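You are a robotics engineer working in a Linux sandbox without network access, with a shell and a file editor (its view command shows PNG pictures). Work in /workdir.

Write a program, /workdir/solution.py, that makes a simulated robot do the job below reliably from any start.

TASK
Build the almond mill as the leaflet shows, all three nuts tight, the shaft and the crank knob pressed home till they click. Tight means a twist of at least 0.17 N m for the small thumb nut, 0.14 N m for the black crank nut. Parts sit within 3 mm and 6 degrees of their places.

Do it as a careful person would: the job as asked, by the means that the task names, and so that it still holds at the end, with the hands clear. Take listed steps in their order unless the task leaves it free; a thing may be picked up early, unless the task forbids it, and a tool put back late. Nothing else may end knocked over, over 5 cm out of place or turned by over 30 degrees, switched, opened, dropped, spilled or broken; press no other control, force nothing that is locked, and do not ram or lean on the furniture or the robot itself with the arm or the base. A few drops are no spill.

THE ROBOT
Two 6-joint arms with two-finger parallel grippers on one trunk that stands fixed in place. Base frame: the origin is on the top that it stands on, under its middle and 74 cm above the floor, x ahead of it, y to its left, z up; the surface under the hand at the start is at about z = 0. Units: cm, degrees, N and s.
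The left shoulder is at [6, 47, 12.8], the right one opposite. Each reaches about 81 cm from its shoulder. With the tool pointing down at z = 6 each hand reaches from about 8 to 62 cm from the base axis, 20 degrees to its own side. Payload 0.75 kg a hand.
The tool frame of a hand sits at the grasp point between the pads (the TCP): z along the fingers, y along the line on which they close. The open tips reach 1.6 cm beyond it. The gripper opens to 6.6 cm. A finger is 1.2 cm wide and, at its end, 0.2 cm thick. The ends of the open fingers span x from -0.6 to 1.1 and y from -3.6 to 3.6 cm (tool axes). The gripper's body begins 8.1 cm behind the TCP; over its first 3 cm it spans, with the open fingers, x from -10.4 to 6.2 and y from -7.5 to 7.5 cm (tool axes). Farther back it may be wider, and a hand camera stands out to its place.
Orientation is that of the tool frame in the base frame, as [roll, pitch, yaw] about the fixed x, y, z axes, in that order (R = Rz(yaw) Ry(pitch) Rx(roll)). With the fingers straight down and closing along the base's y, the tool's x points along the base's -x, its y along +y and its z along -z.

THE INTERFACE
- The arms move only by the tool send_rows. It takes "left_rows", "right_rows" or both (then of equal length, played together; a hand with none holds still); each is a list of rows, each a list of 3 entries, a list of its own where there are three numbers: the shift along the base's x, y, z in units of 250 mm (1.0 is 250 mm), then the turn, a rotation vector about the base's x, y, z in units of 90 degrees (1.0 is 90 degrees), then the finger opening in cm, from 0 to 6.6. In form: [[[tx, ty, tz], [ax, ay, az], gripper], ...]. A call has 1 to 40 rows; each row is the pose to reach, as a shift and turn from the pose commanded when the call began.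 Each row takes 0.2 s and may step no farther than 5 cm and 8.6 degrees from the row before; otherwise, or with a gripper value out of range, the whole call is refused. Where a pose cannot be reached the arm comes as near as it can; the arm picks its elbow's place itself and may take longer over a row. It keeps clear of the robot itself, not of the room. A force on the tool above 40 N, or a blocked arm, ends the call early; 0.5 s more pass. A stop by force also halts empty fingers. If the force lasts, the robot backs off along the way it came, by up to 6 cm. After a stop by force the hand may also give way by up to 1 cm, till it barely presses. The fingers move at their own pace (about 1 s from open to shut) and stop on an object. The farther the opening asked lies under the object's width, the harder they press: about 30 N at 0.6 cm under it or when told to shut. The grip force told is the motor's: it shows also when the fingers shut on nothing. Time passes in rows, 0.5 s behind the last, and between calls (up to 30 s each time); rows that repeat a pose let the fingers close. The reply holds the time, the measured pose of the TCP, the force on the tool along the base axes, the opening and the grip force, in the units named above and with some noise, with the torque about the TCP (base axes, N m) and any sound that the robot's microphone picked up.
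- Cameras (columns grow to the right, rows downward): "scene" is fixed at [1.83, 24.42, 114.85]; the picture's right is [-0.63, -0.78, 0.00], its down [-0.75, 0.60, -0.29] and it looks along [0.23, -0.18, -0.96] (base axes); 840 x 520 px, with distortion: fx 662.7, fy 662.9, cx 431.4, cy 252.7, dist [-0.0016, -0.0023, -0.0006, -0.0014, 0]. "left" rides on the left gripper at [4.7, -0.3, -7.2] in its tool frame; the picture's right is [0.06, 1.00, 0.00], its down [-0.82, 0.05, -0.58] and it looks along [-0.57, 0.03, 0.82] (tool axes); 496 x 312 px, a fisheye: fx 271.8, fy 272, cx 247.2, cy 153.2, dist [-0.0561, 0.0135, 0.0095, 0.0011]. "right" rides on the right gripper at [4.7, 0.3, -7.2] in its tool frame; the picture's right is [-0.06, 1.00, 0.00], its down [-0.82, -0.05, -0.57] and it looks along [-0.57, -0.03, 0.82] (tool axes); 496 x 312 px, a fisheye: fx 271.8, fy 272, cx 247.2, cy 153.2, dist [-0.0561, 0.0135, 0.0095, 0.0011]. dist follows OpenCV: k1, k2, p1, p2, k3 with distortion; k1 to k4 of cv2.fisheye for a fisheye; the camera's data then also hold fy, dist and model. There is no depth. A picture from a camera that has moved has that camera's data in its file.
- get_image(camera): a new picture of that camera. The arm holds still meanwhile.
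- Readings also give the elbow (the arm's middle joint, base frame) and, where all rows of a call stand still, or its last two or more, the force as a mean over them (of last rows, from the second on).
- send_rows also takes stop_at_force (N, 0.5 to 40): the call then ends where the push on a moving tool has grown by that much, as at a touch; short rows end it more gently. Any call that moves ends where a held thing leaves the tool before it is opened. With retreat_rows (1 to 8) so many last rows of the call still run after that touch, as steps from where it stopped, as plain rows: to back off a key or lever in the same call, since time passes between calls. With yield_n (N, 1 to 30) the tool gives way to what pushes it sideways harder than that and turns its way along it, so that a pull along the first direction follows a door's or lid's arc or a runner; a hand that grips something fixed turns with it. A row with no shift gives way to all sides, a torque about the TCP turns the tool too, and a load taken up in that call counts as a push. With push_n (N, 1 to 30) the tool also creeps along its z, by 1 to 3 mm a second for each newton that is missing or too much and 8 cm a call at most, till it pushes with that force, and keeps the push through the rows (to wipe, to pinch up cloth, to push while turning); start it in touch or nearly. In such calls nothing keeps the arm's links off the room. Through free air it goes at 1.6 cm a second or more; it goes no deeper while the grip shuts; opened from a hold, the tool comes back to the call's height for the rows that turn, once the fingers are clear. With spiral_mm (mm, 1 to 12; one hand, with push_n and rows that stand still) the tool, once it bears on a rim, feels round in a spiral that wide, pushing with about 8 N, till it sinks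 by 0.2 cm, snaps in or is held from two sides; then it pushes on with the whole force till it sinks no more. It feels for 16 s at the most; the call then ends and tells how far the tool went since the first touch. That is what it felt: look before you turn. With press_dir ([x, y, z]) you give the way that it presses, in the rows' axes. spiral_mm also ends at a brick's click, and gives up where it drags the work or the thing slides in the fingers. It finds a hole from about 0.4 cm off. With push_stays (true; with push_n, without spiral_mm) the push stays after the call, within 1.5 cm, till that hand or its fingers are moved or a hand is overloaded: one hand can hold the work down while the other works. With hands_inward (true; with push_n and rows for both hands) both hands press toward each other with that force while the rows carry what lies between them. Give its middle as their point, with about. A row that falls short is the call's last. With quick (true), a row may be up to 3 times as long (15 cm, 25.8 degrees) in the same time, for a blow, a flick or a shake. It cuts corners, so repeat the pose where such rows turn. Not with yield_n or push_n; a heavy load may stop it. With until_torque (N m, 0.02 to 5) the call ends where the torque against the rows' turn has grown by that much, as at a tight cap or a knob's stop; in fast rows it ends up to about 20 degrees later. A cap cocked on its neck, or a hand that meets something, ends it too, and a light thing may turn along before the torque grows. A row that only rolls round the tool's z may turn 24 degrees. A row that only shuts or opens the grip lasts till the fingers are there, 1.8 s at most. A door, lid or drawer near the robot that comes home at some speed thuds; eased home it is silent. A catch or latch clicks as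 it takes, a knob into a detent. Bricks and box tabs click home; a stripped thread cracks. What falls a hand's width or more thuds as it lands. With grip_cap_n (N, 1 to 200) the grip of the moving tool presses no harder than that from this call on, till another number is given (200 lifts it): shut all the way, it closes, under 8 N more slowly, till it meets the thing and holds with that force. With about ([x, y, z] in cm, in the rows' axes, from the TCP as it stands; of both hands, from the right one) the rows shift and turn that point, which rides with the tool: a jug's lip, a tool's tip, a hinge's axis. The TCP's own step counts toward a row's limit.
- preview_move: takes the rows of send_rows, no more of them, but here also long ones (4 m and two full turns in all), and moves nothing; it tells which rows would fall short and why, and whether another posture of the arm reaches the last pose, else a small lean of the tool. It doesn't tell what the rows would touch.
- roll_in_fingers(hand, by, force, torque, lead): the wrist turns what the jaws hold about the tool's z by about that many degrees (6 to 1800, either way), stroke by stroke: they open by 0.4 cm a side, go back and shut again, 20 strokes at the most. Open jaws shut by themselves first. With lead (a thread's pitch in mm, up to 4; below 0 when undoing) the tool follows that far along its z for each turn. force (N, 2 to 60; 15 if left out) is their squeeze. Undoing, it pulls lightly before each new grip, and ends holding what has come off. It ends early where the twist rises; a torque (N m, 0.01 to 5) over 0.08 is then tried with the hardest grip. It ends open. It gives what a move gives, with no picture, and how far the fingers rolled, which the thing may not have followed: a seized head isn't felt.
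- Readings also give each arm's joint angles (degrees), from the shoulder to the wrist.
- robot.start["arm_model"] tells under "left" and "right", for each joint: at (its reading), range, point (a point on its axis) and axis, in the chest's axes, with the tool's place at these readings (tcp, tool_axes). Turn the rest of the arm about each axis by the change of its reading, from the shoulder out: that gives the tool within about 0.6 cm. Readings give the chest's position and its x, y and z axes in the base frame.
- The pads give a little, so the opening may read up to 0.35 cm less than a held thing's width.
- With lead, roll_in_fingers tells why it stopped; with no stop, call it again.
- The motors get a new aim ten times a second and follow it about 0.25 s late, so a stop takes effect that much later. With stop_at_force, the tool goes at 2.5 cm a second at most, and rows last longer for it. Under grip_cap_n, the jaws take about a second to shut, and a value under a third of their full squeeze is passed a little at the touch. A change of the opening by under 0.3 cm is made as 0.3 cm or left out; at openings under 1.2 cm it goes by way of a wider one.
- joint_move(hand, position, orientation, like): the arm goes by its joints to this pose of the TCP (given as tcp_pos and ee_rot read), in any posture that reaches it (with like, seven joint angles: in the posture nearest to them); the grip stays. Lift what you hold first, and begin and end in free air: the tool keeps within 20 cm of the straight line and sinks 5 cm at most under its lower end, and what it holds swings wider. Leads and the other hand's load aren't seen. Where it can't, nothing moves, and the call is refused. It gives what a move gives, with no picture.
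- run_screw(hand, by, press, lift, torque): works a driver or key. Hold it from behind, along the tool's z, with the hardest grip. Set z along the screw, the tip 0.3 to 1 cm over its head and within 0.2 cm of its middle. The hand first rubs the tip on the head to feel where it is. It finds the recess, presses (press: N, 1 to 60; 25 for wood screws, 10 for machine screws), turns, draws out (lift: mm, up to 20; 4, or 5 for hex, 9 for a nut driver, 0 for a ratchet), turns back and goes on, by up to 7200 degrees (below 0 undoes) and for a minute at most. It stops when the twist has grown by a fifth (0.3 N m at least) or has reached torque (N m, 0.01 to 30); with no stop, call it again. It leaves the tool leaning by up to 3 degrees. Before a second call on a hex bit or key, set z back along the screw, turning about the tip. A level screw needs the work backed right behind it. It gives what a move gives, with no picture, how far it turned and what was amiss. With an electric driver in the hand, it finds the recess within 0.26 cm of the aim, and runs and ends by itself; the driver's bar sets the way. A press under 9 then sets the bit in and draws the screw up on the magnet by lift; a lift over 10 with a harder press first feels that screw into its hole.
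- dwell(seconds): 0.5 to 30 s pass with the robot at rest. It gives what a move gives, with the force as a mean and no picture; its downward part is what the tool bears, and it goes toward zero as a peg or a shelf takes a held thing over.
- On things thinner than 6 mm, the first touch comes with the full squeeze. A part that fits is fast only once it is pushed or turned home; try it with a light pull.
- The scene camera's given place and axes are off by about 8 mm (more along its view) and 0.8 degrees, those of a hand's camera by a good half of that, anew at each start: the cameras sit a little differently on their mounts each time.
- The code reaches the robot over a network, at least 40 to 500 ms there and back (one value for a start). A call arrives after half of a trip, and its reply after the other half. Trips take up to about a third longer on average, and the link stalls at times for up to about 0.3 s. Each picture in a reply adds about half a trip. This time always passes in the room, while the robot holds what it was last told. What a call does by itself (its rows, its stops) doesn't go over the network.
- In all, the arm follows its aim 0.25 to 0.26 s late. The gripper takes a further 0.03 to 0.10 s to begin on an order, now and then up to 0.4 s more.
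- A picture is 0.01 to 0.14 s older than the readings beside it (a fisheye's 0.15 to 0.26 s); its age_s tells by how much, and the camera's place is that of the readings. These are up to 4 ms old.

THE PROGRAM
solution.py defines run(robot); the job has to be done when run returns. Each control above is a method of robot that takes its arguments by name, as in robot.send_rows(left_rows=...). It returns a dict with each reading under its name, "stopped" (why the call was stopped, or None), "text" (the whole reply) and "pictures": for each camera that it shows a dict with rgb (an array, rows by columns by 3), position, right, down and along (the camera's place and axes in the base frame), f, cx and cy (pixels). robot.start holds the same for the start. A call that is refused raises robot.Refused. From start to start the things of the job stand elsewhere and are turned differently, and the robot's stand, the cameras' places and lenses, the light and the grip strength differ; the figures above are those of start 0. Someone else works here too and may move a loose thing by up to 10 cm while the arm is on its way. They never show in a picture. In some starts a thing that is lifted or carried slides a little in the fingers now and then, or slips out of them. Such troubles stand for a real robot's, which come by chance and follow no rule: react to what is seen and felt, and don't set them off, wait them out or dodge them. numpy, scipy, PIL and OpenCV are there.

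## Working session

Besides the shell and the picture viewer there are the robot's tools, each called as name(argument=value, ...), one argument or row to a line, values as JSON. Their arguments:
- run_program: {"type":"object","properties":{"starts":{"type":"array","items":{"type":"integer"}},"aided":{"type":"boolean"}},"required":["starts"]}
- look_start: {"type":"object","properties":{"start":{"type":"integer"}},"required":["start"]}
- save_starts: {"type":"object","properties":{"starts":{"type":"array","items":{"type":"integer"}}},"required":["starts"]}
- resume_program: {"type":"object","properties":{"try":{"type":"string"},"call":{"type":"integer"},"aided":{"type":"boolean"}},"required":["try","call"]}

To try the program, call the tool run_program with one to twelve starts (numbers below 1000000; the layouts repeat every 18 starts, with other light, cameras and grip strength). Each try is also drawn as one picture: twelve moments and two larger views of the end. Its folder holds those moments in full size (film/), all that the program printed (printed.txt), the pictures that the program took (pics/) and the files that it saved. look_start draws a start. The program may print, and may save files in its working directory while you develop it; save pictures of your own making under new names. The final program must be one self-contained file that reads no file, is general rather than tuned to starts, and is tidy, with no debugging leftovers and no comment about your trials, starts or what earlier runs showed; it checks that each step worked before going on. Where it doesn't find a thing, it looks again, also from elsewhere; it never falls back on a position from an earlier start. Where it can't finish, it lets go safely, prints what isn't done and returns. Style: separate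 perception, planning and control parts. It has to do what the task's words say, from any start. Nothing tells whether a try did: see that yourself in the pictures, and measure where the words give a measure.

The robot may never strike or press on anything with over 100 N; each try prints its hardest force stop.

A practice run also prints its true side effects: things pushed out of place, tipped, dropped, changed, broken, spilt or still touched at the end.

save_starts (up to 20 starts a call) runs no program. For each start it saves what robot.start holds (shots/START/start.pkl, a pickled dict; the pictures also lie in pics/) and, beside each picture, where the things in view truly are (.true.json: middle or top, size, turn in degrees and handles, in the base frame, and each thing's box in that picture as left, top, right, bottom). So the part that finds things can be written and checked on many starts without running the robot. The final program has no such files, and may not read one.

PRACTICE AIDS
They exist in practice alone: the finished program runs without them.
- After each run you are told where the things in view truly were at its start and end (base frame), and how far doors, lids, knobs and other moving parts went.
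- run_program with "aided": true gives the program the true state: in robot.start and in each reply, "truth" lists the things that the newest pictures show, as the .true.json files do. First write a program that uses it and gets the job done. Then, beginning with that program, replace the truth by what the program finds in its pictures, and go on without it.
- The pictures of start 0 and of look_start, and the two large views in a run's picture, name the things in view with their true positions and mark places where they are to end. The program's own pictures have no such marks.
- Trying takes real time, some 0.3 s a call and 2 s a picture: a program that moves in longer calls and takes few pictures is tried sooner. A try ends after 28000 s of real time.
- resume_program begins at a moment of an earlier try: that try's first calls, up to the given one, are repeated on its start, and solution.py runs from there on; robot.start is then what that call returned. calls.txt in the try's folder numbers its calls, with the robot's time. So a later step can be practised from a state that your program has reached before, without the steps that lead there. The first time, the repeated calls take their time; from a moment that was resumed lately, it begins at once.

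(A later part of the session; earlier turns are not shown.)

```bash
cd /workdir; cat dev/src/50_job.py | head -c 29000
```

```text
# ======================================================================================
# THE JOB
# ======================================================================================

# Tool poses whose pictures cover the table and, between them, turn every joint.
SURVEY = {
    "left": [(33, 20, 30, 70, 20, 0), (16, 23, 29, 50, 40, 20), (16, 14, 21, 10, 10, -10),
             (23, 7, 26, 0, 40, -10), (38, 4, 23, -50, -10, 10), (42, 37, 25, 30, 20, -20),
             (26, 40, 28, 10, 20, -20), (32, 41, 26, -110, 30, -10), (39, 36, 29, -180, 40, -30),
             (34, 11, 30, 170, 30, 0)],
    "right": [(37, -11, 30, 170, 20, -10), (38, -22, 25, -180, 40, 20), (22, -23, 25, 90, 30, -10),
              (23, 3, 20, 40, -20, 0), (19, -26, 22, 0, 40, 10), (36, -23, 29, -30, 20, 20),
              (44, -19, 27, -50, 10, 20), (19, -12, 22, -90, 20, -30)]}
LARGE = [BASE, DECK, DRAWER, FULL_RACK, HOPPER]
SMALL = [FULL_HOLDER, PEG, THUMB_NUT, THUMB_NUT, CONE, RING, WORM, BRIDGE, BUSH, CRANK, SPACER,
         CRANK_NUT, KNOB]
LOOKALIKES = [{THUMB_NUT, BUSH}, {CONE, CRANK_NUT}]
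SURE = 0.5
# Where to try a part that does not go in at once, in cm: a spiral like a sunflower's.
SPOTS = np.array([np.sqrt(count) * turn_z(137.5 * count)[:3, 0] for count in range(9)])


class Scout:
    """Finds the things on the table, and finds them again when they are not where they were."""

    def __init__(self, hands, things):
        self.hands, self.things = hands, things
        self.screens = []

    def survey(self):
        arms = self.hands.arms
        self.things[:] = [Thing(MAST, shift())]
        self.things += [Thing(STAND, shift(*arm.kinematics.shoulder[:2])) for arm in arms.values()]
        views = {hand: [self.hands.travel(hand, station(*pose)).look() for pose in SURVEY[hand]]
                 for hand in HANDS}
        calibrator = Calibrator({hand: arm.calibration for hand, arm in arms.items()}, views)
        self.screens = find_leaflet(calibrator.feature_points())
        self.things += self.screens
        table = TableMap(calibrator.views, self.screens)
        found = recognise(table, LARGE, self.things)
        found += recognise(table, SMALL, self.things + found)
        calibrator.level(found)
        self.things += [Thing(kind, thing.pose @ place) for thing in found
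                        for kind, place in CONTENTS.get(thing.kind, [(thing.kind, shift())])]
        self.hands.planner.clutter = Clutter(calibrator.views, self.things)
        for hand, arm in arms.items(): log('cal', hand, arm.calibration.joints, arm.calibration.mount)  #D
        for thing in self.things: log('thing', thing.kind.name, show(thing.kind, thing.pose))  #D
        log('MISSING', [k.name for k in LARGE + SMALL if not any(t.kind is k for t in found)], len(found))  #D

    def look_at(self, point, distance, count):
        """Views of a point from different sides."""
        views = []
        for _ in range(count):
            hand, tool = self.hands.planner.vantage(
                HANDS, point, distance,
                lambda tool: sum(max(0, tool[:3, 0] @ view.tool[:3, 0] + 0.3) for view in views))
            if hand is not None:
                views.append(self.hands.travel(hand, tool).look())
        return views

    def seek(self, kind, places):
        """Looks for a thing round some places, and then over the whole table."""
        sweep = [(x, y) for y in (42, 22, 0, -22) for x in (12, 32, 52)]
        for x, y in [*places, *sweep]:
            views = self.look_at((x, y, 0), 22, 2)
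            if views:
                table = TableMap(views, self.screens, ((x - 20, x + 20), (y - 20, y + 20)))
                for thing in recognise(table, [kind], self.things, least=0.68):
                    self.things.append(thing)
                    log('FOUND', kind.name, show(kind, thing.pose), truth(kind, thing.pose))  #D
                    return thing
        raise GiveUp(f"the {kind.name} cannot be found")


class Handler:
    """Picks things up, watches them in the fingers, and puts them down."""

    def __init__(self, hands, things):
        self.hands, self.planner, self.things = hands, hands.planner, things
        self.hold, self.origin, self.lost_at = None, None, []

    def others(self, thing):
        return bodies_near(self.things, thing.pose, thing)

    def lose(self, thing, *places):
        self.things.remove(thing)
        self.hold, self.lost_at = None, [place[:2, 3] for place in (*places, thing.pose)]
        raise Setback(f"the {thing.kind.name} is not where it should be")

    def measure(self, views, thing, within, lift):
        """Finds a thing near its last place; the shaft is told best by the holder it stands in."""
        shape, inside = thing.kind.shape, np.eye(4)
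        others = self.others(thing)
        if thing.kind is SHAFT and thing.pose[2, 3] < 1:
            shape, inside = FULL_HOLDER.shape, dict(CONTENTS[FULL_HOLDER])[SHAFT]
            others = [body for body in others if body[0] is not HOLDER.shape]
        fit = locate(views, shape, thing.pose @ inverse(inside), within,
                     5 * within * bool(thing.kind.period), others, lift=lift)
        log('SEEN', thing.kind.name, len(views), 'sup %.2f' % fit.support, fit.count, (fit.pose @ inside - thing.pose)[:3, 3], show(thing.kind, fit.pose @ inside), truth(thing.kind, fit.pose)); mark(views[-1], thing.kind, fit.pose @ inside)  #D
        if fit.support < SURE - 0.1:
            self.lose(thing)
        thing.pose = fit.pose @ inside
        return fit

    def check_kind(self, views, thing, support):
        """Puts right two parts that were taken for each other from afar."""
        for rival in [other for other in self.things if not other.fitted
                      and {other.kind, thing.kind} in LOOKALIKES][:1]:
            fit = locate(views, rival.kind.shape, thing.pose, 0.3, 0, self.others(thing), lift=0.005)
            log('RIVAL', rival.kind.name, '%.2f' % fit.support)  #D
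            if fit.support > support + 0.08:
                thing.kind, rival.kind = rival.kind, thing.kind
                raise Setback(f"the {thing.kind.name} was taken for the {rival.kind.name}")

    def reach(self, choice, pose, height=0.0):
        """Brings the open fingers round a thing, as the choice says."""
        tool = pose @ choice.stance
        arm = self.hands.travel(choice.hand, self.planner.overview(choice.hand, tool, [0]))
        arm.ordered_opening = choice.grip.opening
        rises = [rise for rise in (arm.tool[2, 3] - tool[2, 3] - 1, height + 2) if rise >= height + 2]
        arm.follow([self.planner.within_reach(arm.hand, raised(tool, rise)) for rise in rises], pace=2)
        plunge = Plunge(arm, inverse(choice.stance), pose)
        plunge.approach(height)
        return plunge

    def pick(self, thing, choice, rise=3.5):
        thing.pose = choice.tool @ inverse(choice.stance)
        arm = self.hands.travel(choice.hand, self.planner.overview(choice.hand, choice.tool))
        views = [arm.look()]
        self.measure(views, thing, 1.2, lift=0.003)
        plunge = self.reach(choice, thing.pose, 0.45)
        views.append(arm.look())
        self.check_kind(views, thing, self.measure(views, thing, 0.3, lift=0.3).support)
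        plunge.goal = thing.pose
        plunge.grasp(choice.grip.width)
        arm.stay(1, touching=True)
        view = arm.look()
        fit = refine([view], *thing.body, (0.004, 1, 0.001, 0.05, 0.05, 3), self.others(thing),
                     shift(*choice.grip.point) @ turn_z(choice.grip.yaw), reach=6)
        log('GRIPPED', thing.kind.name, 'w', arm.opening, 'sup %.2f' % fit.support, fit.count, 'moved', view.tool[:3, :3].T @ (fit.pose - thing.pose)[:3, 3], 'd', (inverse(view.tool) @ fit.pose - inverse(choice.stance))[:3, 3]); mark(view, thing.kind, fit.pose)  #D
        if fit.support < SURE - 0.2 or not -0.45 < arm.opening - choice.grip.width < 0.3:
            self.lose(thing)
        thing.pose = fit.pose
        if not thing.fitted:
            self.origin = thing.pose
        self.hold = Hold(arm, thing, choice.grip, inverse(view.tool) @ fit.pose)
        Plunge(arm, self.hold.pose, thing.pose).go(rise)

    def check_hold(self):
        """Looks at what the fingers hold, and allows for its having slid or swung."""
        hold = self.hold
        view, shape = hold.arm.look(), hold.thing.kind.shape
        others = bodies_near(self.things, view.tool, hold.thing)
        down = -view.tool[2, :3]
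        pads = shift(*PAD) @ turn_y(heading((down[2], down[0])))
        slides = np.outer(np.arange(-0.4, min(shape.height, 2.5), 0.04), down)
        swings = [pads @ turn_y(angle) @ inverse(pads) @ hold.pose for angle in range(-20, 21)]
        guesses = [hold.pose] + [search([view], shape, poses, offsets, others, carried=True)[0][1]
                                 for poses, offsets in (([hold.pose], slides), (swings, np.zeros((1, 3))))]
        fits = [refine([view], shape, guess, (0.002, 0.01, slide, 0.05, swing, 0.1), others,
                       inverse(guess) @ pads, carried=True)
                for guess, slide, swing in zip(guesses, (0.005, 0.1, 0.002), (0.03, 0.03, 2))]
        far = norm((fits[1].pose - hold.pose)[:3, 3]) > 0.3
        doubts = (0, 0.05 if far else 0.15, 0.07 if shape.radius > 3 else 0.15)
        fit = fits[np.argmax([fit.support - doubt for fit, doubt in zip(fits, doubts)])]
        log('HELD', hold.thing.kind.name, 'w', hold.arm.opening, 'sup', np.array([f.support for f in fits]), 'took', [f is fit for f in fits].index(True), 'same', (fits[0].pose - hold.pose)[:3, 3], 'slid %.2f' % (fits[1].pose - hold.pose)[2, 3], 'swung %.1f' % rotation_between(hold.pose, fits[2].pose)[1], show(hold.thing.kind, view.tool @ fit.pose), truth(hold.thing.kind, view.tool @ fit.pose)); mark(view, hold.thing.kind, view.tool @ fit.pose)  #D
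        if fit.support > SURE - 0.2:
            hold.pose = fit.pose

    def release(self, pose, rise=2.5):
        hold, self.hold = self.hold, None
        hold.thing.pose = pose
        hold.arm.play([hold.arm.angles], touching=True)
        hold.arm.set_opening(hold.grip.width + 0.9)
        if rise:
            Plunge(hold.arm, inverse(hold.arm.tool) @ pose, pose).go(rise)

    def set_down(self, spot):
        """Stands the held thing on the table, or in the rest that it was taken from."""
        hold = self.hold
        arm, thing = hold.arm, hold.thing
        _, tool = self.planner.best_turn(arm.hand, thing.kind, spot, inverse(hold.pose),
                                         hold.grip.width + 0.8, 2, [thing])
        spot, entry = tool @ hold.pose, thing.kind.rest
        self.hands.travel(arm.hand, raised(tool, entry + 2.5), hold)
        self.check_hold()
        plunge = Plunge(arm, hold.pose, spot, entry)
        plunge.approach(entry + 0.4)
        for aside in SPOTS[1:]:
            plunge.sink(-1, 1.5, 0.4)
            if plunge.height < 0.4 or not entry:
                break
            plunge.back_off(0.07 * aside)
        thing.fitted = False
        self.release(spot)

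    def let_go(self):
        """Puts back what is held, and takes the hands clear."""
        if self.hold and not self.hold.gone:
            with suppress(Setback):
                self.set_down(self.origin)
        with suppress(Setback):
            if self.hold:
                self.lose(self.hold.thing, self.hold.arm.tool)
        for arm in [self.hands.arms[hand] for hand in self.hands.away]:
            with suppress(Setback):
                arm.set_opening(arm.opening + 1.2)
            with suppress(Setback):
                arm.move(self.planner.within_reach(arm.hand, raised(arm.tool, 4)))
                arm.anchor()


class Mill:
    """The parts that are put together, and where they stand."""

    def __init__(self, hands, things):
        self.hands, self.planner, self.things = hands, hands.planner, things
        self.parts = {}

    def seat(self, step):
        return self.parts[step.guide].pose @ step.seat

    def inspect(self, tool, hold=None):
        """Looks at the mill from above a tool pose, from two sides, and measures it anew."""
        poses = [self.planner.overview(FITTER, tool, [0]), self.planner.overview(FITTER, tool)]
        views = [self.hands.travel(FITTER, pose, hold).look() for pose in poses]
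        frame = self.parts.get(DECK, self.parts[BASE])
        others = bodies_near(self.things, frame.pose, frame)
        for within, turn in ((0.5, 2), (2, 10)):
            fit = locate(views, *frame.body, within, turn, others, lift=0.3, lean=0.1)
            log('TRACK', frame.kind.name, 'sup %.2f' % fit.support, fit.count, (fit.pose - frame.pose)[:3, 3], rotation_between(frame.pose, fit.pose), show(frame.kind, fit.pose), truth(frame.kind)); [mark(view, frame.kind, fit.pose) for view in views]  #D
            if fit.support > SURE:
                self.shift_by(fit.pose @ inverse(frame.pose))
                break
        return views

    def shift_by(self, motion):
        for thing in self.things:
            if thing.fitted:
                thing.pose = motion @ thing.pose

    def sight(self, step, views):
        """A step's seat, measured on its guide where that stands out from the frame."""
        guide = self.parts[step.guide]
        others = bodies_near(self.things, guide.pose, guide)
        if step.guide is CRANK:
            fit = locate(views, *guide.body, 0.1, 25, others, lift=0.05, lean=1)
        elif step.guide is SHAFT:
            fit = refine(views, *guide.body, (0.01, 0.01, 0.01, 0, 0, 0), others, reach=3)
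        else:
            return self.seat(step)
        log('MOUTH', 'sup %.2f' % fit.support, fit.count, (fit.pose - guide.pose)[:3, 3], rotation_between(guide.pose, fit.pose)); [mark(view, guide.kind, fit.pose) for view in views]  #D
        return (fit.pose if fit.support > SURE - 0.1 else guide.pose) @ step.seat

    def crank_turn(self, views):
        """By how many degrees the crank is turned from where the leaflet shows it."""
        goal, shape = self.seat(CRANK_STEP), CRANK_WITH_KNOB if KNOB in self.parts else CRANK.shape
        others = [thing.body for thing in self.things if thing.fitted and thing.kind not in (CRANK, KNOB)]
        turns = [goal @ turn_z(yaw) @ turn_y(CRANK_DROOP) for yaw in np.arange(-100, 40, 1.5)]
        _, pose = search(views, shape, turns, offsets_within(0.06, 0.06, 0.06), others, doubt=60)[0]
        fit = refine(views, shape, pose, (0.03, 0.03, 0.05, 1, 1, 3), others)
        log('CRANK', 'sup %.2f' % fit.support, fit.count, 'astray %.1f' % yaw_of(inverse(goal) @ fit.pose), 'goal %.1f' % yaw_of(goal), truth(CRANK), truth(BASE)); [mark(view, CRANK, fit.pose) for view in views]  #D
        if fit.support < SURE - 0.15:
            raise Setback("the crank is not seen on the shaft")
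        return yaw_of(inverse(goal) @ fit.pose)


class Builder:
    """Takes the steps of the leaflet one by one, and checks each."""

    def __init__(self, robot):
        self.link, self.things, self.done = Link(robot), [], []
        self.hands = Hands(self.link, self.things)
        self.planner = self.hands.planner
        self.scout = Scout(self.hands, self.things)
        self.handler = Handler(self.hands, self.things)
        self.mill = Mill(self.hands, self.things)

    def build(self):
        self.persist(self.scout.survey)
        self.persist(self.study_base)
        self.persist(self.draw_near)
        self.go_on()

    def go_on(self):
        for step in LEAFLET[len(self.done):]:
            checkpoint(self)  #D
            self.take(step)
            self.done.append(step)

    def persist(self, action, *arguments):
        """Tries an action anew after each setback, a few times."""
        for _ in range(5):
            try:
                return action(*arguments)
            except Setback as setback:
                log('SETBACK', setback)  #D
                reason = str(setback)
                self.planner.nearest += isinstance(setback, FellShort)
                self.handler.let_go()
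        raise GiveUp(reason)

    def take(self, step):
        heard = len(self.link.replies)
        thing = self.mill.parts[step.kind] = self.persist(self.place, step)
        if step.thrust and not self.link.clicked_since(heard):
            self.persist(self.press_home, thing, step)
        if step.pinch and not self.link.clicked_since(heard):
            self.persist(self.pinch_home, thing, step)
        if step.torque:
            self.persist(self.tighten, thing, step)
        if CRANK_NUT in self.mill.parts:
            self.persist(self.turn_crank_back)

    def loose(self, kind):
        things = [thing for thing in self.things if thing.kind is kind and not thing.fitted]
        return things or [self.scout.seek(kind, self.handler.lost_at)]

    def study_base(self):
        """Measures the base from near, where its grooves tell its back from its front."""
        base = self.mill.parts.get(BASE) or self.loose(BASE)[0]
        views = self.scout.look_at(apply(base.pose, (0, 0, 5)), 13, 2)
        fits = [locate(views, BASE.shape, base.pose @ turn_z(yaw), 1.5, 12, self.handler.others(base), 0.1)
                for yaw in (0, 180)]
        fit = max(fits, key=lambda fit: fit.support)
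        log('BASE', [round(f.support, 3) for f in fits], show(BASE, fit.pose), truth(BASE)); [mark(view, BASE, fit.pose) for view in views]  #D
        self.mill.parts.clear()
        if fit.support < SURE:
            self.handler.lose(base)
        base.pose, base.fitted, self.mill.parts[BASE] = fit.pose, True, base

    def draw_near(self):
        """Slides the base a little toward the fitting arm, if a stud is at the end of its reach."""
        base = self.mill.parts[BASE]
        post, slide = self.planner.slide(base)
        if post is not None:
            choice = self.planner.transfer(FITTER, post, slide @ post.pose, 5)
            log('===== DRAW', slide[:3, 3], choice.cost)  #D
            arm = self.handler.reach(choice, choice.tool @ inverse(choice.stance)).arm
            arm.set_opening(0, grip_cap_n=200)
            arm.home_in(slide @ choice.tool, within=0.6, pace=0.4)
            arm.play([arm.angles] * 2, touching=True)
            base.pose = shift(*(arm.tool - choice.tool)[:2, 3]) @ base.pose
            self.handler.let_go()
            self.study_base()

    def place(self, step):
        """Brings a part to its seat, by way of a place between if the fitting hand needs that."""
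        for _ in range(3):
            (choice, spot), thing = min(
                ((self.planner.delivery(thing, self.mill.seat(step), step.rise + 2.5), thing)
                 for thing in self.loose(step.kind)), key=lambda plan: plan[0][0].cost)
            log('=====', step.kind.name, choice.hand, 'cost %.1f' % choice.cost, 'tilt', choice.tilt, 'spot', spot is not None and spot[:2, 3])  #D
            if not np.isfinite(choice.cost):
                raise GiveUp(f"the {step.kind.name} or its place is out of reach")
            if spot is None:
                return self.mount(thing, choice, step)
            self.handler.pick(thing, choice)
            self.handler.set_down(spot)
        raise Setback(f"the {step.kind.name} could not be brought within reach")

    def mount(self, thing, choice, step):
        _, tool = self.planner.best_turn(FITTER, step.kind, self.mill.seat(step), choice.stance,
                                         choice.grip.width + 0.8, step.rise + 2.5, [thing])
        turn = inverse(self.mill.seat(step)) @ tool @ inverse(choice.stance)
        lookout = raised(tool, max(0, step.rise - 1.5))
        goal = self.mill.sight(step, self.mill.inspect(lookout)) @ turn
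        self.handler.pick(thing, choice)
        for spots in (0.06 * SPOTS, -0.08 * SPOTS[1:], 0.12 * SPOTS):
            if self.insert(step, goal, spots):
                break
            goal = self.mill.sight(step, self.mill.inspect(lookout, self.handler.hold)) @ turn
        else:
            raise Setback(f"the {step.kind.name} does not go in")
        if step.thrust:
            press(self.handler.hold.arm)
        thing.fitted = True
        self.handler.release(self.mill.seat(step), 0 if step.torque else 2.5)
        if step.drops_in:
            self.confirm(thing, step, choice, turn)
        return thing

    def insert(self, step, goal, spots):
        """Feels the held part into its place; tells whether it got there."""
        hold, large = self.handler.hold, step.kind.shape.radius > 3
        self.hands.travel(FITTER, raised(goal @ inverse(hold.pose), step.rise + 2.5), hold)
        self.handler.check_hold()
        plunge = Plunge(hold.arm, hold.pose, goal, step.entry)
        plunge.aside = spots[0]
        entry = step.entry
        if entry - step.stop < 0.3:
            entry = plunge.feel_rim()
        else:
            plunge.approach(entry + 0.35)
        seated = step.stop + entry - step.entry
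        for spot in spots[1:]:
            entered = plunge.tap(entry, 0.3 if large else 0.45) or plunge.height < seated
            log('TAP', entered, 'h %.2f' % (plunge.height - step.entry), plunge.offset[:3], 'bear %.1f' % plunge.bearing)  #D
            if not entered:
                plunge.back_off(spot)
            elif large and self.hangs(plunge) or not plunge.settle(seated, step.leeway):
                mark(hold.arm.look(), step.kind, hold.arm.tool @ hold.pose); log('STUCK', plunge.offset, truth(step.kind, goal))  #D
                break
            else:
                log('BOTTOM', plunge.offset)  #D
                return True
        plunge.go(step.rise + 1.5)
        return False

    def hangs(self, plunge):
        """Tells whether a part has caught by a corner, and swings on though it is shaken."""
        swing = 0.0
        for size in (1, 1.5):
            self.handler.check_hold()
            swing, before = norm(rotation_between(plunge.held, self.handler.hold.pose)), swing
            if swing < before + 1:
                return False
            log('CAUGHT', swing)  #D
            plunge.jiggle(size, 0.15)
            plunge.sink(plunge.height - 0.3, 2.5, 0.3)
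        self.handler.check_hold()
        return norm(rotation_between(plunge.held, self.handler.hold.pose)) > 4

    def confirm(self, thing, step, choice, turn):
        """Looks whether a part sits as it should, and if not sets it right."""
        for tries_left in (2, 1, 0):
            views = self.mill.inspect(self.mill.seat(step) @ turn @ choice.stance)
            goal = self.mill.seat(step) @ turn
            fit = locate(views, thing.kind.shape, goal, 0.5, 4 * bool(thing.kind.period),
                         self.handler.others(thing), lift=0.3, lean=1)
            miss = inverse(goal) @ fit.pose
            log('PLACED', thing.kind.name, 'sup %.2f' % fit.support, fit.count, miss[:3, 3], rotation_between(goal, fit.pose), show(thing.kind, goal), truth(thing.kind, fit.pose)); [mark(view, thing.kind, fit.pose) for view in views]  #D
            astray = norm(miss[:2, 3]) > step.leeway or miss[2, 3] > 0.4 or abs(yaw_of(miss)) > 3
            if fit.support < SURE or not astray or not tries_left:
                break
            self.handler.pick(thing, replace(choice, tool=fit.pose @ choice.stance), rise=0.8)
            hold = self.handler.hold
            Plunge(hold.arm, hold.pose, goal).settle(0.4, step.leeway)
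            self.handler.release(self.mill.seat(step))

    def press_home(self, thing, step):
        """Bears on the top of a part that has not clicked, with the fingers holding it upright."""
        kind = replace(thing.kind, grips=(step.thrust,))
        choice = self.planner.transfer(FITTER, Thing(kind, thing.pose), thing.pose, 3)
        views = self.mill.inspect(choice.tool)
        goal = self.mill.sight(step, views)
        if thing.kind is SHAFT:
            leans = [goal @ turn_z(way) @ turn_x(lean) for way in range(0, 360, 10) for lean in (0, 3, 6)]
            _, pose = search(views, kind.shape, leans, np.zeros((1, 3)), self.handler.others(thing))[0]
            log('LEAN', _, rotation_between(goal, pose), truth(SHAFT)); [mark(view, SHAFT, pose) for view in views]  #D
            goal, kind = goal @ turn_z(yaw_of(inverse(goal) @ pose)), replace(kind, period=180)
            choice = replace(choice, tilt=0)
        _, tool = self.planner.best_turn(FITTER, kind, goal, choice.stance, choice.grip.opening, 3)
        plunge = self.handler.reach(choice, tool @ inverse(choice.stance), 0.8)
        plunge.arm.set_opening(0, grip_cap_n=10)
        plunge.sink(-0.3, 6)
        clicked = press(plunge.arm, 34)
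        log('PRESS', clicked, plunge.offset)  #D
        self.handler.let_go()
        if not clicked:
            raise Setback(f"the {thing.kind.name} does not click home")

    def pinch_home(self, thing, step):
        """Squeezes a part onto its guide from above and below, so that the mill takes no load."""
        choice = self.planner.pinch(thing, step.pinch, self.mill.parts[step.guide])
        if not np.isfinite(choice.cost):
            raise GiveUp(f"no hand gets round the {thing.kind.name}")
        log('===== PINCH', choice.hand, choice.cost, choice.grip, self.planner.kinematics[choice.hand].solve(choice.tool))  #D
        arm = self.hands.travel(choice.hand, choice.tool @ shift(z=-STANDOFF))
        views, pose, others = [], thing.pose, self.handler.others(thing)
        for back, within in ((STANDOFF / 2, 1.2), (0, 0.3)):
            views.append(arm.look())
            _, pose = search(views, thing.kind.shape, [pose], offsets_within(0.08, *[within] * 3), others)[0]
            fit = refine(views, thing.kind.shape, pose, (0.3, 0.3, 0.3, 1, 1, 0), others)
            log('SIDE', 'sup %.2f' % fit.support, fit.count, (fit.pose - thing.pose)[:3, 3], rotation_between(thing.pose, fit.pose)); mark(views[-1], thing.kind, fit.pose)  #D
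            if fit.support < SURE - 0.1:
                raise Setback(f"the {thing.kind.name} is not seen on the {step.guide.name}")
            pose = make_pose(fit.pose[:3, 3], pose[:3, :3])
            arm.home_in(pose @ choice.stance @ shift(z=-back), within=0.25)
        clicked = squeeze(arm)
        arm.move(arm.tool @ shift(z=-STANDOFF), pace=0.8, touching=True)
        if not clicked:
            raise Setback(f"the {thing.kind.name} does not click home")

    def turn_crank_back(self):
        """Turns the crank to where the leaflet shows it, as its nut drags it round."""
        crank = self.mill.parts[CRANK]
        for _ in range(3):
            goal = self.mill.seat(CRANK_STEP)
            choice = self.planner.transfer(FITTER, Thing(FITTED_CRANK, goal), goal, 5)
            astray = self.mill.crank_turn(self.mill.inspect(choice.tool))
            if abs(astray) < 1.2:
                return
            goal = self.mill.seat(CRANK_STEP)
            crank.pose = goal @ turn_z(astray)
            arm = self.handler.reach(choice, crank.pose).arm
            arm.set_opening(0, grip_cap_n=20)
            arm.follow([goal @ turn_z(yaw) @ choice.stance for yaw in np.linspace(astray, 0, 12)],
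                       pace=0.3, swing=3, rest=4, touching=True)
            arm.set_opening(choice.grip.opening)
            crank.pose = goal
            Plunge(arm, inverse(arm.tool) @ goal, goal).go(5)

    def tighten(self, thing, step):
        grip, arm = thing.kind.grips[0], self.hands.arms[FITTER]
        if norm(apply(arm.tool, PAD) - apply(thing.pose, grip.point)) > 1.5:
            self.mill.inspect(thing.pose @ turn_z(yaw_of(inverse(thing.pose) @ arm.tool @ DOWN)) @ grip.tool(0))
            _, tool = self.planner.best_turn(FITTER, thing.kind, thing.pose, grip.tool(0), grip.opening, 1)
            self.handler.reach(Choice(0, FITTER, grip, 0, tool), tool @ inverse(grip.tool(0)), 0.3)
        tool = raised(thing.pose @ grip.tool(0), 0.2)
        if tilt_of(arm.tool @ DOWN) > 3:
            arm.move(thing.pose @ turn_z(yaw_of(inverse(thing.pose) @ arm.tool @ DOWN)) @ raised(grip.tool(0), 0.4))
        twists = self.planner.twist_range(FITTER, tool, grip.opening)
        tight = Spanner(arm, tool, grip.width, twists).screw(step.torque)
        log('SCREW', tight, twists)  #D
        if not tight:
            raise Setback(f"the {thing.kind.name} does not get tight")
        Plunge(arm, inverse(arm.tool) @ thing.pose, thing.pose).go(2.5)


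def run(robot):
    builder = Builder(robot)
    try:
        resume(builder) or builder.build()
        log('END')  #D
    except GiveUp as reason:
        log('GIVEUP', reason)  #D
        left = ", ".join(step.kind.name for step in LEAFLET[len(builder.done):])
        print(f"Stopped: {reason}. Not done: {left}.")
    for hand in HANDS:
        with suppress(Setback):
            builder.hands.rest(hand)
```

```bash
cd /workdir; cat dev/src/40_control.py dev/src/45_skills.py
```

```text
# ======================================================================================
# CONTROL
# ======================================================================================

# Half the angle through which each joint's aim moves before its friction gives way.
JOINT_PLAY = np.array([0.28, 0.58, 0.36, 0.1, 0.03, 0.2])
# Degrees by which shoulder and elbow give way for each cm that the wrist lies out from them.
JOINT_SAG = 0.0215
# The share of a joint's shortfall that is made up for in its next move.
JOINT_LEARNING = np.array([0, 0.2, 0.2, 0.15, 0.15, 0.15])
# N m for each radian that a joint is kept from its aim.
JOINT_STIFFNESS = np.array([43, 265, 227, 78, 37, 10.4])
# N cm of the shoulder's friction that show in the force read while the arm sinks.
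SHOULDER_FRICTION = 115


class Setback(Exception):
    """A step that did not work out."""


class FellShort(Setback):
    """A pose that the robot would not take."""


class GiveUp(Exception):
    """A reason why the job cannot be finished."""


class Link:
    """The robot, with its newest readings."""

    def __init__(self, robot):
        self.robot, self.readings = robot, dict(robot.start)
        self.replies = []

    def call(self, control, **arguments):
        try:
            reply = getattr(self.robot, control)(**arguments)
        except self.robot.Refused as refusal:
            raise Setback(f"the robot refused {control}: {refusal}") from refusal
        self.readings.update(reply)
        self.replies.append(reply["text"])
        return reply

    def clicked_since(self, count):
        return any(line.startswith("heard") and ("snap" in line or "click" in line)
                   for text in self.replies[count:] for line in text.splitlines())


def lead_after(lead, step):
    """By how much the joints' aims have to lead them for a step."""
    return lead + np.clip(np.abs(step) / 0.12, 0, 1) * (np.sign(step) * JOINT_PLAY - lead)


class Arm:
    """Moves one hand to true poses, allowing for its calibration, its sag and its friction."""

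    def __init__(self, link, hand):
        self.link, self.hand = link, hand
        start = link.readings
        self.kinematics = Kinematics(start["arm_model"][hand], np.array(start["chest position"]))
        self.calibration = Calibration(self.kinematics)
        self.ordered_opening = WIDEST
        self.lead, self.bias = np.zeros(6), np.zeros(6)
        self.order, self.anchored = self._order_for(self.angles), False

    def _reading(self, name):
        return np.array(self.link.readings[f"{self.hand}_{name}"], float)

    @property
    def opening(self):
        return float(self._reading("gripper_width"))

    @property
    def force(self):
        return self._reading("wrist_force")

    @property
    def bearing(self):
        """N with which the sinking tool bears on something, as told by the shoulder's load."""
        lever, force = self.read_tool[:3, 3] - self.kinematics.shoulder, self.force
        reach = norm(lever[:2])
        return force[2] - (force[:2] @ lever[:2] / reach * lever[2] + SHOULDER_FRICTION) / reach

    @property
    def torque(self):
        return float(self._reading("ft_torque")[2])

    @property
    def read_angles(self):
        return self.kinematics.angles(self._reading("joint angles"))

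    @property
    def read_tool(self):
        return make_pose(self._reading("tcp_pos"),
                         self.kinematics.forward(self.read_angles)[:3, :3])

    @property
    def tool(self):
        return self.calibration.correction(self.read_angles) @ self.read_tool

    @property
    def angles(self):
        return self.angles_for(self.tool)

    def angles_for(self, pose):
        angles = self.kinematics.solve(pose)
        if angles is None:
            raise Setback(f"a pose lies beyond the {self.hand} arm's reach")
        return angles

    def look(self):
        picture = self.link.call("get_image", camera=self.hand)["pictures"][self.hand]
        return View(picture, self.calibration, self.read_angles, self.read_tool, self.opening)

    def _order_for(self, aim):
        """The angles to command so that joints without friction would rest at the aim."""
        arm = self.kinematics
        fore = arm.fore * np.sin(np.radians(aim[1] + aim[2]))
        upper = arm.upper * np.sin(np.radians(aim[1] + arm.crook))
        sag = JOINT_SAG * np.array([0, upper + fore, fore, 0, 0, 0])
        return aim + self.bias - sag - self.calibration.joints

    @property
    def aim(self):
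        angles = self.angles
        return angles + self.order - self._order_for(angles)

    def anchor(self):
        """Commands the present pose outright, so that rows start from a known one."""
        pose = self.kinematics.forward(self.order)
        self.link.call("joint_move", hand=self.hand, position=pose[:3, 3].tolist(),
                       orientation=Rotation.from_matrix(pose[:3, :3]).as_euler("xyz", True).tolist(),
                       like=self._reading("joint angles").tolist())
        self.anchored = True

    def _send(self, orders, **options):
        """Sends a row for each set of joint orders."""
        forward = self.kinematics.forward
        leap = np.abs((orders[0] - self.order) / (3.5, 3.5, 4, 7, 7, 23)).max()
        orders = [*np.linspace(self.order, orders[0], int(leap) + 2)[1:], *orders[1:]]
        for start in range(0, len(orders), 40):
            origin, batch = forward(self.order), orders[start:start + 40]
            rows = [[((pose[:3, 3] - origin[:3, 3]) / 25).tolist(),
                     (rotation_between(origin, pose) / 90).tolist(), self.ordered_opening]
                    for pose in map(forward, batch)]
            reply = self.link.call("send_rows", **{f"{self.hand}_rows": rows}, **options)
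            self.order = batch[-1]
            if reply["stopped"] or "out of reach" in reply["text"]:
                self.lead = np.zeros(6)
                self.order, self.anchored = self._order_for(self.angles), False
                if reply["stopped"]:
                    raise Setback(f"the {self.hand} arm was stopped: {reply['stopped']}")
                raise FellShort(f"the {self.hand} arm fell short of a pose")

    def play(self, aims, touching=False, **options):
        """Moves the joints' aims. In free air, what they fall short by is made up for next time."""
        before, steps = self.angles, np.diff([self.aim, *aims], axis=0)
        self._send([self._order_for(aim) for aim in aims], **options)
        for step in steps:
            self.lead = np.clip(self.lead + step, -JOINT_PLAY, JOINT_PLAY)
        lag = aims[-1] - self.angles
        stuck = np.abs(self.angles - before) < 0.25
        self.lead[stuck] = np.clip(lag, -JOINT_PLAY, JOINT_PLAY)[stuck]
        if not touching:
            self.learn(lag - self.lead)

    def learn(self, shortfall):
        self.bias = self.bias + JOINT_LEARNING * np.clip(shortfall, -0.5, 0.5)

    def stay(self, rows=1, **options):
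        self.play([self.aim] * rows, **options)

    def past_friction(self, path):
        """Aims with which the joints follow a path of angles even where they turn back."""
        aims, lead = [], self.lead
        for angles, step in zip(path, np.diff([self.angles, *path], axis=0)):
            lead = lead_after(lead, step)
            aims.append(angles + lead)
        return aims

    def follow(self, way, pace=3.8, swing=7.5, rest=0, **options):
        """Moves along poses by at most pace cm and swing degrees a row, easing in and out."""
        way = [self.tool, *way]
        rows = [max(norm(b[:3, 3] - a[:3, 3]) / pace, norm(rotation_between(a, b)) / swing, 1e-6)
                for a, b in zip(way, way[1:])]
        marks = np.r_[0, np.cumsum(rows)]
        steps = np.ones(int(np.ceil(marks[-1])))
        if marks[-1] * pace > 3:
            steps = np.r_[0.4, steps, 0.5, 0.2]
        spots = np.interp(np.cumsum(steps) / steps.sum() * marks[-1], marks, np.arange(len(way)))
        legs = np.minimum(spots.astype(int), len(way) - 2)
        path = [self.angles_for(blend(way[leg], way[leg + 1], spot - leg))
                for leg, spot in zip(legs, spots)]
        aims = self.past_friction(path)
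        self.play(aims + aims[-1:] * rest, **options)

    def move(self, target, pace=1.5, rest=1, **options):
        self.follow([target], pace, 5, rest, **options)

    def home_in(self, target, within=0.15, pace=1.0):
        """Moves to a pose, and aims beyond it for as long as the soft joints fall short of it."""
        aim = target
        for _ in range(4):
            self.move(aim, pace, rest=2, touching=True)
            short = (target - self.tool)[:3, 3]
            log('  home', short)  #D
            if norm(short) < within:
                break
            aim = shift(*0.8 * short) @ aim

    def give(self, angles):
        """Degrees by which the joints' aims lead them for each N that the pads push down."""
        forward = self.kinematics.forward
        sinking = [apply(forward(angles), PAD)[2] - apply(forward(angles + nudge), PAD)[2]
                   for nudge in 0.01 * np.eye(6)]
        return np.degrees(np.array(sinking) / 100 / np.radians(0.01) / JOINT_STIFFNESS)

    def strain(self, angles, force):
        """Aims for the joints with which the pads push down by a force at these angles."""
        lead = force * self.give(angles)
        return angles + lead + np.clip(lead / 0.1, -1, 1) * JOINT_PLAY

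    def roll(self, twist_angle, pace=22.0, **options):
        """Turns the last joint alone to an angle."""
        aim = self.aim
        count = int(np.ceil(abs(twist_angle - aim[5]) / pace + 1e-6))
        self.play([np.r_[aim[:5], angle] for angle in
                          np.linspace(aim[5], twist_angle, count + 1)[1:]], touching=True, **options)

    def set_opening(self, opening, **options):
        self.ordered_opening = float(np.clip(opening, 0, WIDEST))
        self.stay(2, touching=True, **options)



def station(x, y, z, yaw=0, tilt=0, lean=0):
    return shift(x, y, z) @ turn_z(yaw) @ turn_y(tilt) @ turn_x(lean) @ DOWN


REST = {"left": station(34, 42, 26), "right": station(30, -36, 26, 20)}


@dataclass
class Hold:
    """A thing in an arm's fingers, with its pose in the tool's axes."""

    arm: Arm
    thing: Thing
    grip: Grip
    pose: np.ndarray

    @property
    def gone(self):
        return self.arm.opening < 0.4 * self.grip.width


class Hands:
    """Both arms, of which only one at a time is away from its rest."""

    def __init__(self, link, things):
        self.arms = {hand: Arm(link, hand) for hand in HANDS}
        self.planner = Planner({hand: arm.kinematics for hand, arm in self.arms.items()}, things)
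        self.away = set(HANDS)

    def rest(self, hand):
        if hand in self.away:
            arm = self.arms[hand]
            arm.follow(self.planner.route(hand, arm.tool, REST[hand], arm.opening))
            self.away.remove(hand)

    def travel(self, hand, end, hold=None):
        """Takes a hand to a pose through free air: empty and open, or with what it holds."""
        for other in set(HANDS) - {hand}:
            self.rest(other)
        self.away.add(hand)
        arm, end = self.arms[hand], self.planner.within_reach(hand, end)
        if hold is None:
            arm.ordered_opening = WIDEST
            arm.follow(self.planner.route(hand, arm.tool, end, WIDEST), rest=2)
            if not arm.anchored:
                arm.anchor()
        else:
            load = apply(hold.pose, hold.thing.kind.shape.hull)
            arm.follow(self.planner.route(hand, arm.tool, end, arm.opening, load, [hold.thing]),
                       pace=3.0, rest=2)
        return arm


class Plunge:
    """Takes a held thing up and down a goal's axis in fine steps, and feels what stops it.

    Only the wrist steers sideways, as the other joints have too much friction for that. Round
    the gate, the height at which a touch is expected, the arm sinks in its softest way.
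    """

    def __init__(self, arm, held, goal, gate=0.0):
        self.arm, self.held, self.goal, self.gate = arm, held, goal, gate
        self.aside, self.wanted, self.posture = np.zeros(3), self.height, arm.angles
        self.error, self.free_bearing, self.glides = np.zeros(4), 0.0, 0.7
        at_gate = self._straight(gate)
        give = arm.give(at_gate) * (0, 1, 1, 0, 0, 0)
        wrists = [arm.kinematics.wrist(arm.kinematics.forward(at_gate + lead)) for lead in (0, give)]
        self.bend = give / (wrists[0] - wrists[1])[2] + at_gate - self._straight(gate - 1)

    def _offset(self, tool):
        local = inverse(self.goal) @ tool @ self.held
        return np.array([local[0, 3], local[1, 3], yaw_of(local), local[2, 3]])

    @property
    def offset(self):
        """Where the thing is in the goal's axes: x, y, turn and height."""
        return self._offset(self.arm.tool)

    @property
    def height(self):
        return self.offset[3]

    @property
    def bearing(self):
        return self.arm.bearing - self.free_bearing

    def _straight(self, height):
        return self.arm.angles_for(self.goal @ shift(z=height) @ inverse(self.held))

    def _posture(self, height):
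        forward, angles = self.arm.kinematics.forward, self._straight(height - self.error[3])
        angles[1:3] += self.bend[1:3] * np.clip(self.gate - height, -1, 0.6)
        angles[0] = self.arm.angles[0]
        miss, *nudged = (self._offset(forward(angles + nudge))[:3]
                         for nudge in np.vstack([np.zeros(6), 0.01 * np.eye(6)[3:]]))
        angles[3:] -= np.linalg.solve((np.array(nudged) - miss).T / 0.01,
                                      miss + self.error[:3] - self.aside)
        return angles

    def go(self, height, wobble=()):
        """Moves to a height; the wrist then goes through the wobble's angles."""
        arm, aims = self.arm, []
        lead, count = arm.lead, 1 + int(np.ceil(abs(height - self.wanted) / 1.2))
        for level in np.linspace(self.wanted, height, count + 1)[1:]:
            posture = self._posture(level)
            lead = lead_after(lead, posture - self.posture) * (0, 1, 1, 0, 0, 0)
            self.wanted, self.posture = level, posture
            aims.append(posture + lead)
        aims += [aims[-1] + (0, 0, 0, *angles) for angles in wobble]
        # The robot leaves out very small steps; a swing of the waist's aim within its play
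        # makes it take them.
        swing = np.eye(6)[0] * min(0.22, 8 / norm(arm.kinematics.wrist(arm.tool)[:2]))
        arm.play([*(aims + swing), aims[-1] - swing], touching=True)
        arm.lead = lead
        log('  go %.2f' % height, 'lag %.2f' % (self.height - height), 'bear %.1f' % self.bearing, 'miss', self.offset[:3] - self.aside, 'err', self.error)  #D

    def glide(self, height):
        """Sinks to a height through free air, and learns how the arm strays in that."""
        before = self.height
        self.go(height)
        if self.height < before - 0.15 and self.bearing < 2:
            self.glides += 1
            self.error += (self.offset - (*self.aside, height)) / self.glides
            self.free_bearing += np.clip(self.bearing, -1.5, 1) / (self.glides + 1)

    def approach(self, height):
        if norm(self.offset[:2]) > 0.3 or abs(self.offset[2]) > 3:
            start = np.clip(self.height - 0.5, height + 1.5, height + 2)
            self.arm.move(self.goal @ shift(z=start) @ inverse(self.held))
            self.wanted, self.posture = self.height, self.arm.angles
        for above in (0.9, 0.45, 0):
            self.glide(height + above)

    def grasp(self, width):
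        """Shuts the fingers at the goal; a little higher if they touch the table or a wider part."""
        self.go(0)
        if self.bearing > 2:
            self.go(self.height + 0.15)
        self.arm.set_opening(0, grip_cap_n=200)
        if 0.03 < (excess := self.arm.opening - width) < 0.5:
            log('REGRIP', excess)  #D
            self.arm.set_opening(width + 1.2)
            self.go(self.wanted + excess + 0.1)
            self.arm.set_opening(0)

    def sink(self, floor, firmness, stride=0.9):
        """Sinks till the thing bears with firmness N; tells whether it got to the floor instead."""
        for _ in range(40):
            if self.height <= floor:
                return True
            if self.bearing > firmness or self.height - self.wanted > 1.2:
                return False
            strained = self.height - self.wanted > 0.2 and self.bearing > 0.5
            step = 0.2 if strained else np.clip(self.wanted - max(floor, 0), 0.3, stride)
            self.go(self.wanted - step)
        return False

    def tap(self, entry, depth):
        """Tries a part on its guide; tells whether it went in well beyond the entry."""
        self.go(entry - depth)
        return self.sink(entry - 0.45, 1.5, 0.3)

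    def feel_rim(self):
        """Touches the guide well off its middle, and tells at what height that was."""
        aside, self.aside = self.aside, np.array([0, 0.5, 0])
        self.approach(self.gate + 0.35)
        self.tap(self.gate, 0.3)
        rim = np.clip(self.height, self.gate - 0.2, self.gate + 0.2)
        log('RIM %.2f' % (self.height - self.gate), self.offset, self.bearing)  #D
        self.back_off(aside)
        return rim

    def back_off(self, aside):
        """Lifts the thing off what it bears on, and holds it over another spot."""
        level = self.height
        self.go(level + 0.8)
        self.aside = np.array(aside)
        self.glide(level + 0.35)

    def settle(self, seated, leeway):
        """Takes a part that has entered down to its seat; tells whether it got that low."""
        self.aside = np.clip(self.offset[:3] / 2, -leeway / 3, leeway / 3)
        self.sink(-0.7, 2.5)
        for size in (1, 1, 1.5, 2):
            if self.height > seated:
                self.jiggle(size)
                self.sink(-0.7, 2 + size)
                log('JIG', self.offset)  #D
        for _ in range(4):
            if self.height > seated or norm(self.offset[:2]) < 0.6 * leeway or leeway > 0.3:
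                break
            self.back_off(self.aside - self.offset[:3] / 2)
            self.sink(-0.7, 1.5)
        return self.height < seated

    def jiggle(self, size, push=0.35):
        """Lets the wrist wobble while the arm bears down, to free a part that binds."""
        rows = np.arange(1, 25)[:, None]
        wobble = size * np.array([0.8, 0.5, 1.5]) * np.sin(2 * np.pi * rows / (12, 4.8, 8))
        self.go(self.height - push, wobble)


def press(arm, most=28):
    """Pushes down ever harder, up to most N; tells whether something was heard to click."""
    angles, height, heard = arm.angles, arm.tool[2, 3], len(arm.link.replies)
    for force in np.arange(7, most + 1, 3):
        arm.play([arm.strain(angles, force)] * 3, touching=True)
        log('  press', force, arm.tool[:3, 3], 'bear %.1f' % arm.bearing)  #D
        if arm.link.clicked_since(heard) or arm.tool[2, 3] < height - 0.7:
            break
    arm.play([arm.angles] * 2, touching=True)
    return arm.link.clicked_since(heard)


def squeeze(arm):
    """Shuts the fingers ever harder and opens them; tells whether something was heard to click."""
    heard = len(arm.link.replies)
    for force in (14, 24, 200):
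        arm.set_opening(0, grip_cap_n=force)
        arm.stay(3, touching=True)
        if arm.link.clicked_since(heard):
            break
    arm.set_opening(WIDEST)
    return arm.link.clicked_since(heard)


class Spanner:
    """Runs a nut down its thread with the fingers, stroke by stroke, and tightens it."""

    LIGHT_GRIP = 18
    FRICTION = 0.1

    def __init__(self, arm, tool, width, twists):
        self.arm, self.width, (self.low, self.high) = arm, width, twists
        self.posture = arm.angles_for(tool)

    def _at(self, twist_angle):
        return np.r_[self.posture[:5], twist_angle]

    def _let_go(self):
        self.arm.play([self._at(self.arm.angles[5])], touching=True)
        self.arm.set_opening(self.width + 1.1)

    def _take_hold(self, grip):
        arm, start = self.arm, self.arm.kinematics.forward(self._at(self.low))
        self._let_go()
        arm.roll(self.low)
        if flat_distance(arm.tool, start) > 0.2:
            arm.move(start, touching=True)
        arm.set_opening(0, grip_cap_n=grip)

    def _resisted(self, since):
        """Tells by the twist, or by the fingers' rolling off to a side, that the nut has stopped."""
        arm = self.arm
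        if arm.torque > self.FRICTION + 0.12 or flat_distance(arm.tool, since) > 0.25:
            return True
        if arm.torque < self.FRICTION + 0.065:
            return False
        arm.stay(4, touching=True)
        return arm.torque > self.FRICTION + 0.05

    def _stroke(self, step, push):
        """One turn of the wrist with a light grip; tells whether it met resistance."""
        arm = self.arm
        self._take_hold(self.LIGHT_GRIP)
        if push:
            arm.play([arm.strain(self._at(self.low), 3)], touching=True)
        while arm.aim[5] < self.high - 25:
            before = arm.tool
            arm.roll(min(arm.aim[5] + step, self.high - 20))
            log('  screw aim %.0f Tz %.2f' % (arm.aim[5], arm.torque), (arm.tool - arm.kinematics.forward(self.posture))[:3, 3], arm.opening)  #D
            if self._resisted(before):
                return True
        return False

    def _tighten(self, torque):
        """Twists with a full grip in ever longer jerks, as the shaft creeps along if they are slow."""
        arm = self.arm
        self._take_hold(200)
        start = arm.tool
        for jerk in (3, 3, 3, 4, 4, 5, 5, 6):
            arm.roll(arm.aim[5] + jerk)
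            log('  tighten aim %.1f lag %.2f Tz %.2f' % (arm.aim[5], arm.aim[5] - arm.angles[5], arm.torque), (arm.tool - arm.kinematics.forward(self.posture))[:3, 3], arm.opening)  #D
            if arm.torque - self.FRICTION > 1.5 * torque:
                return True
            if flat_distance(arm.tool, start) > 0.4:
                break
        return False

    def screw(self, torque):
        """Tells whether the nut became tight."""
        for stroke in range(16):
            if self._stroke(55 if stroke < 3 else 18, stroke % 8 < 2) and self._tighten(torque):
                self._let_go()
                return True
        return False
```

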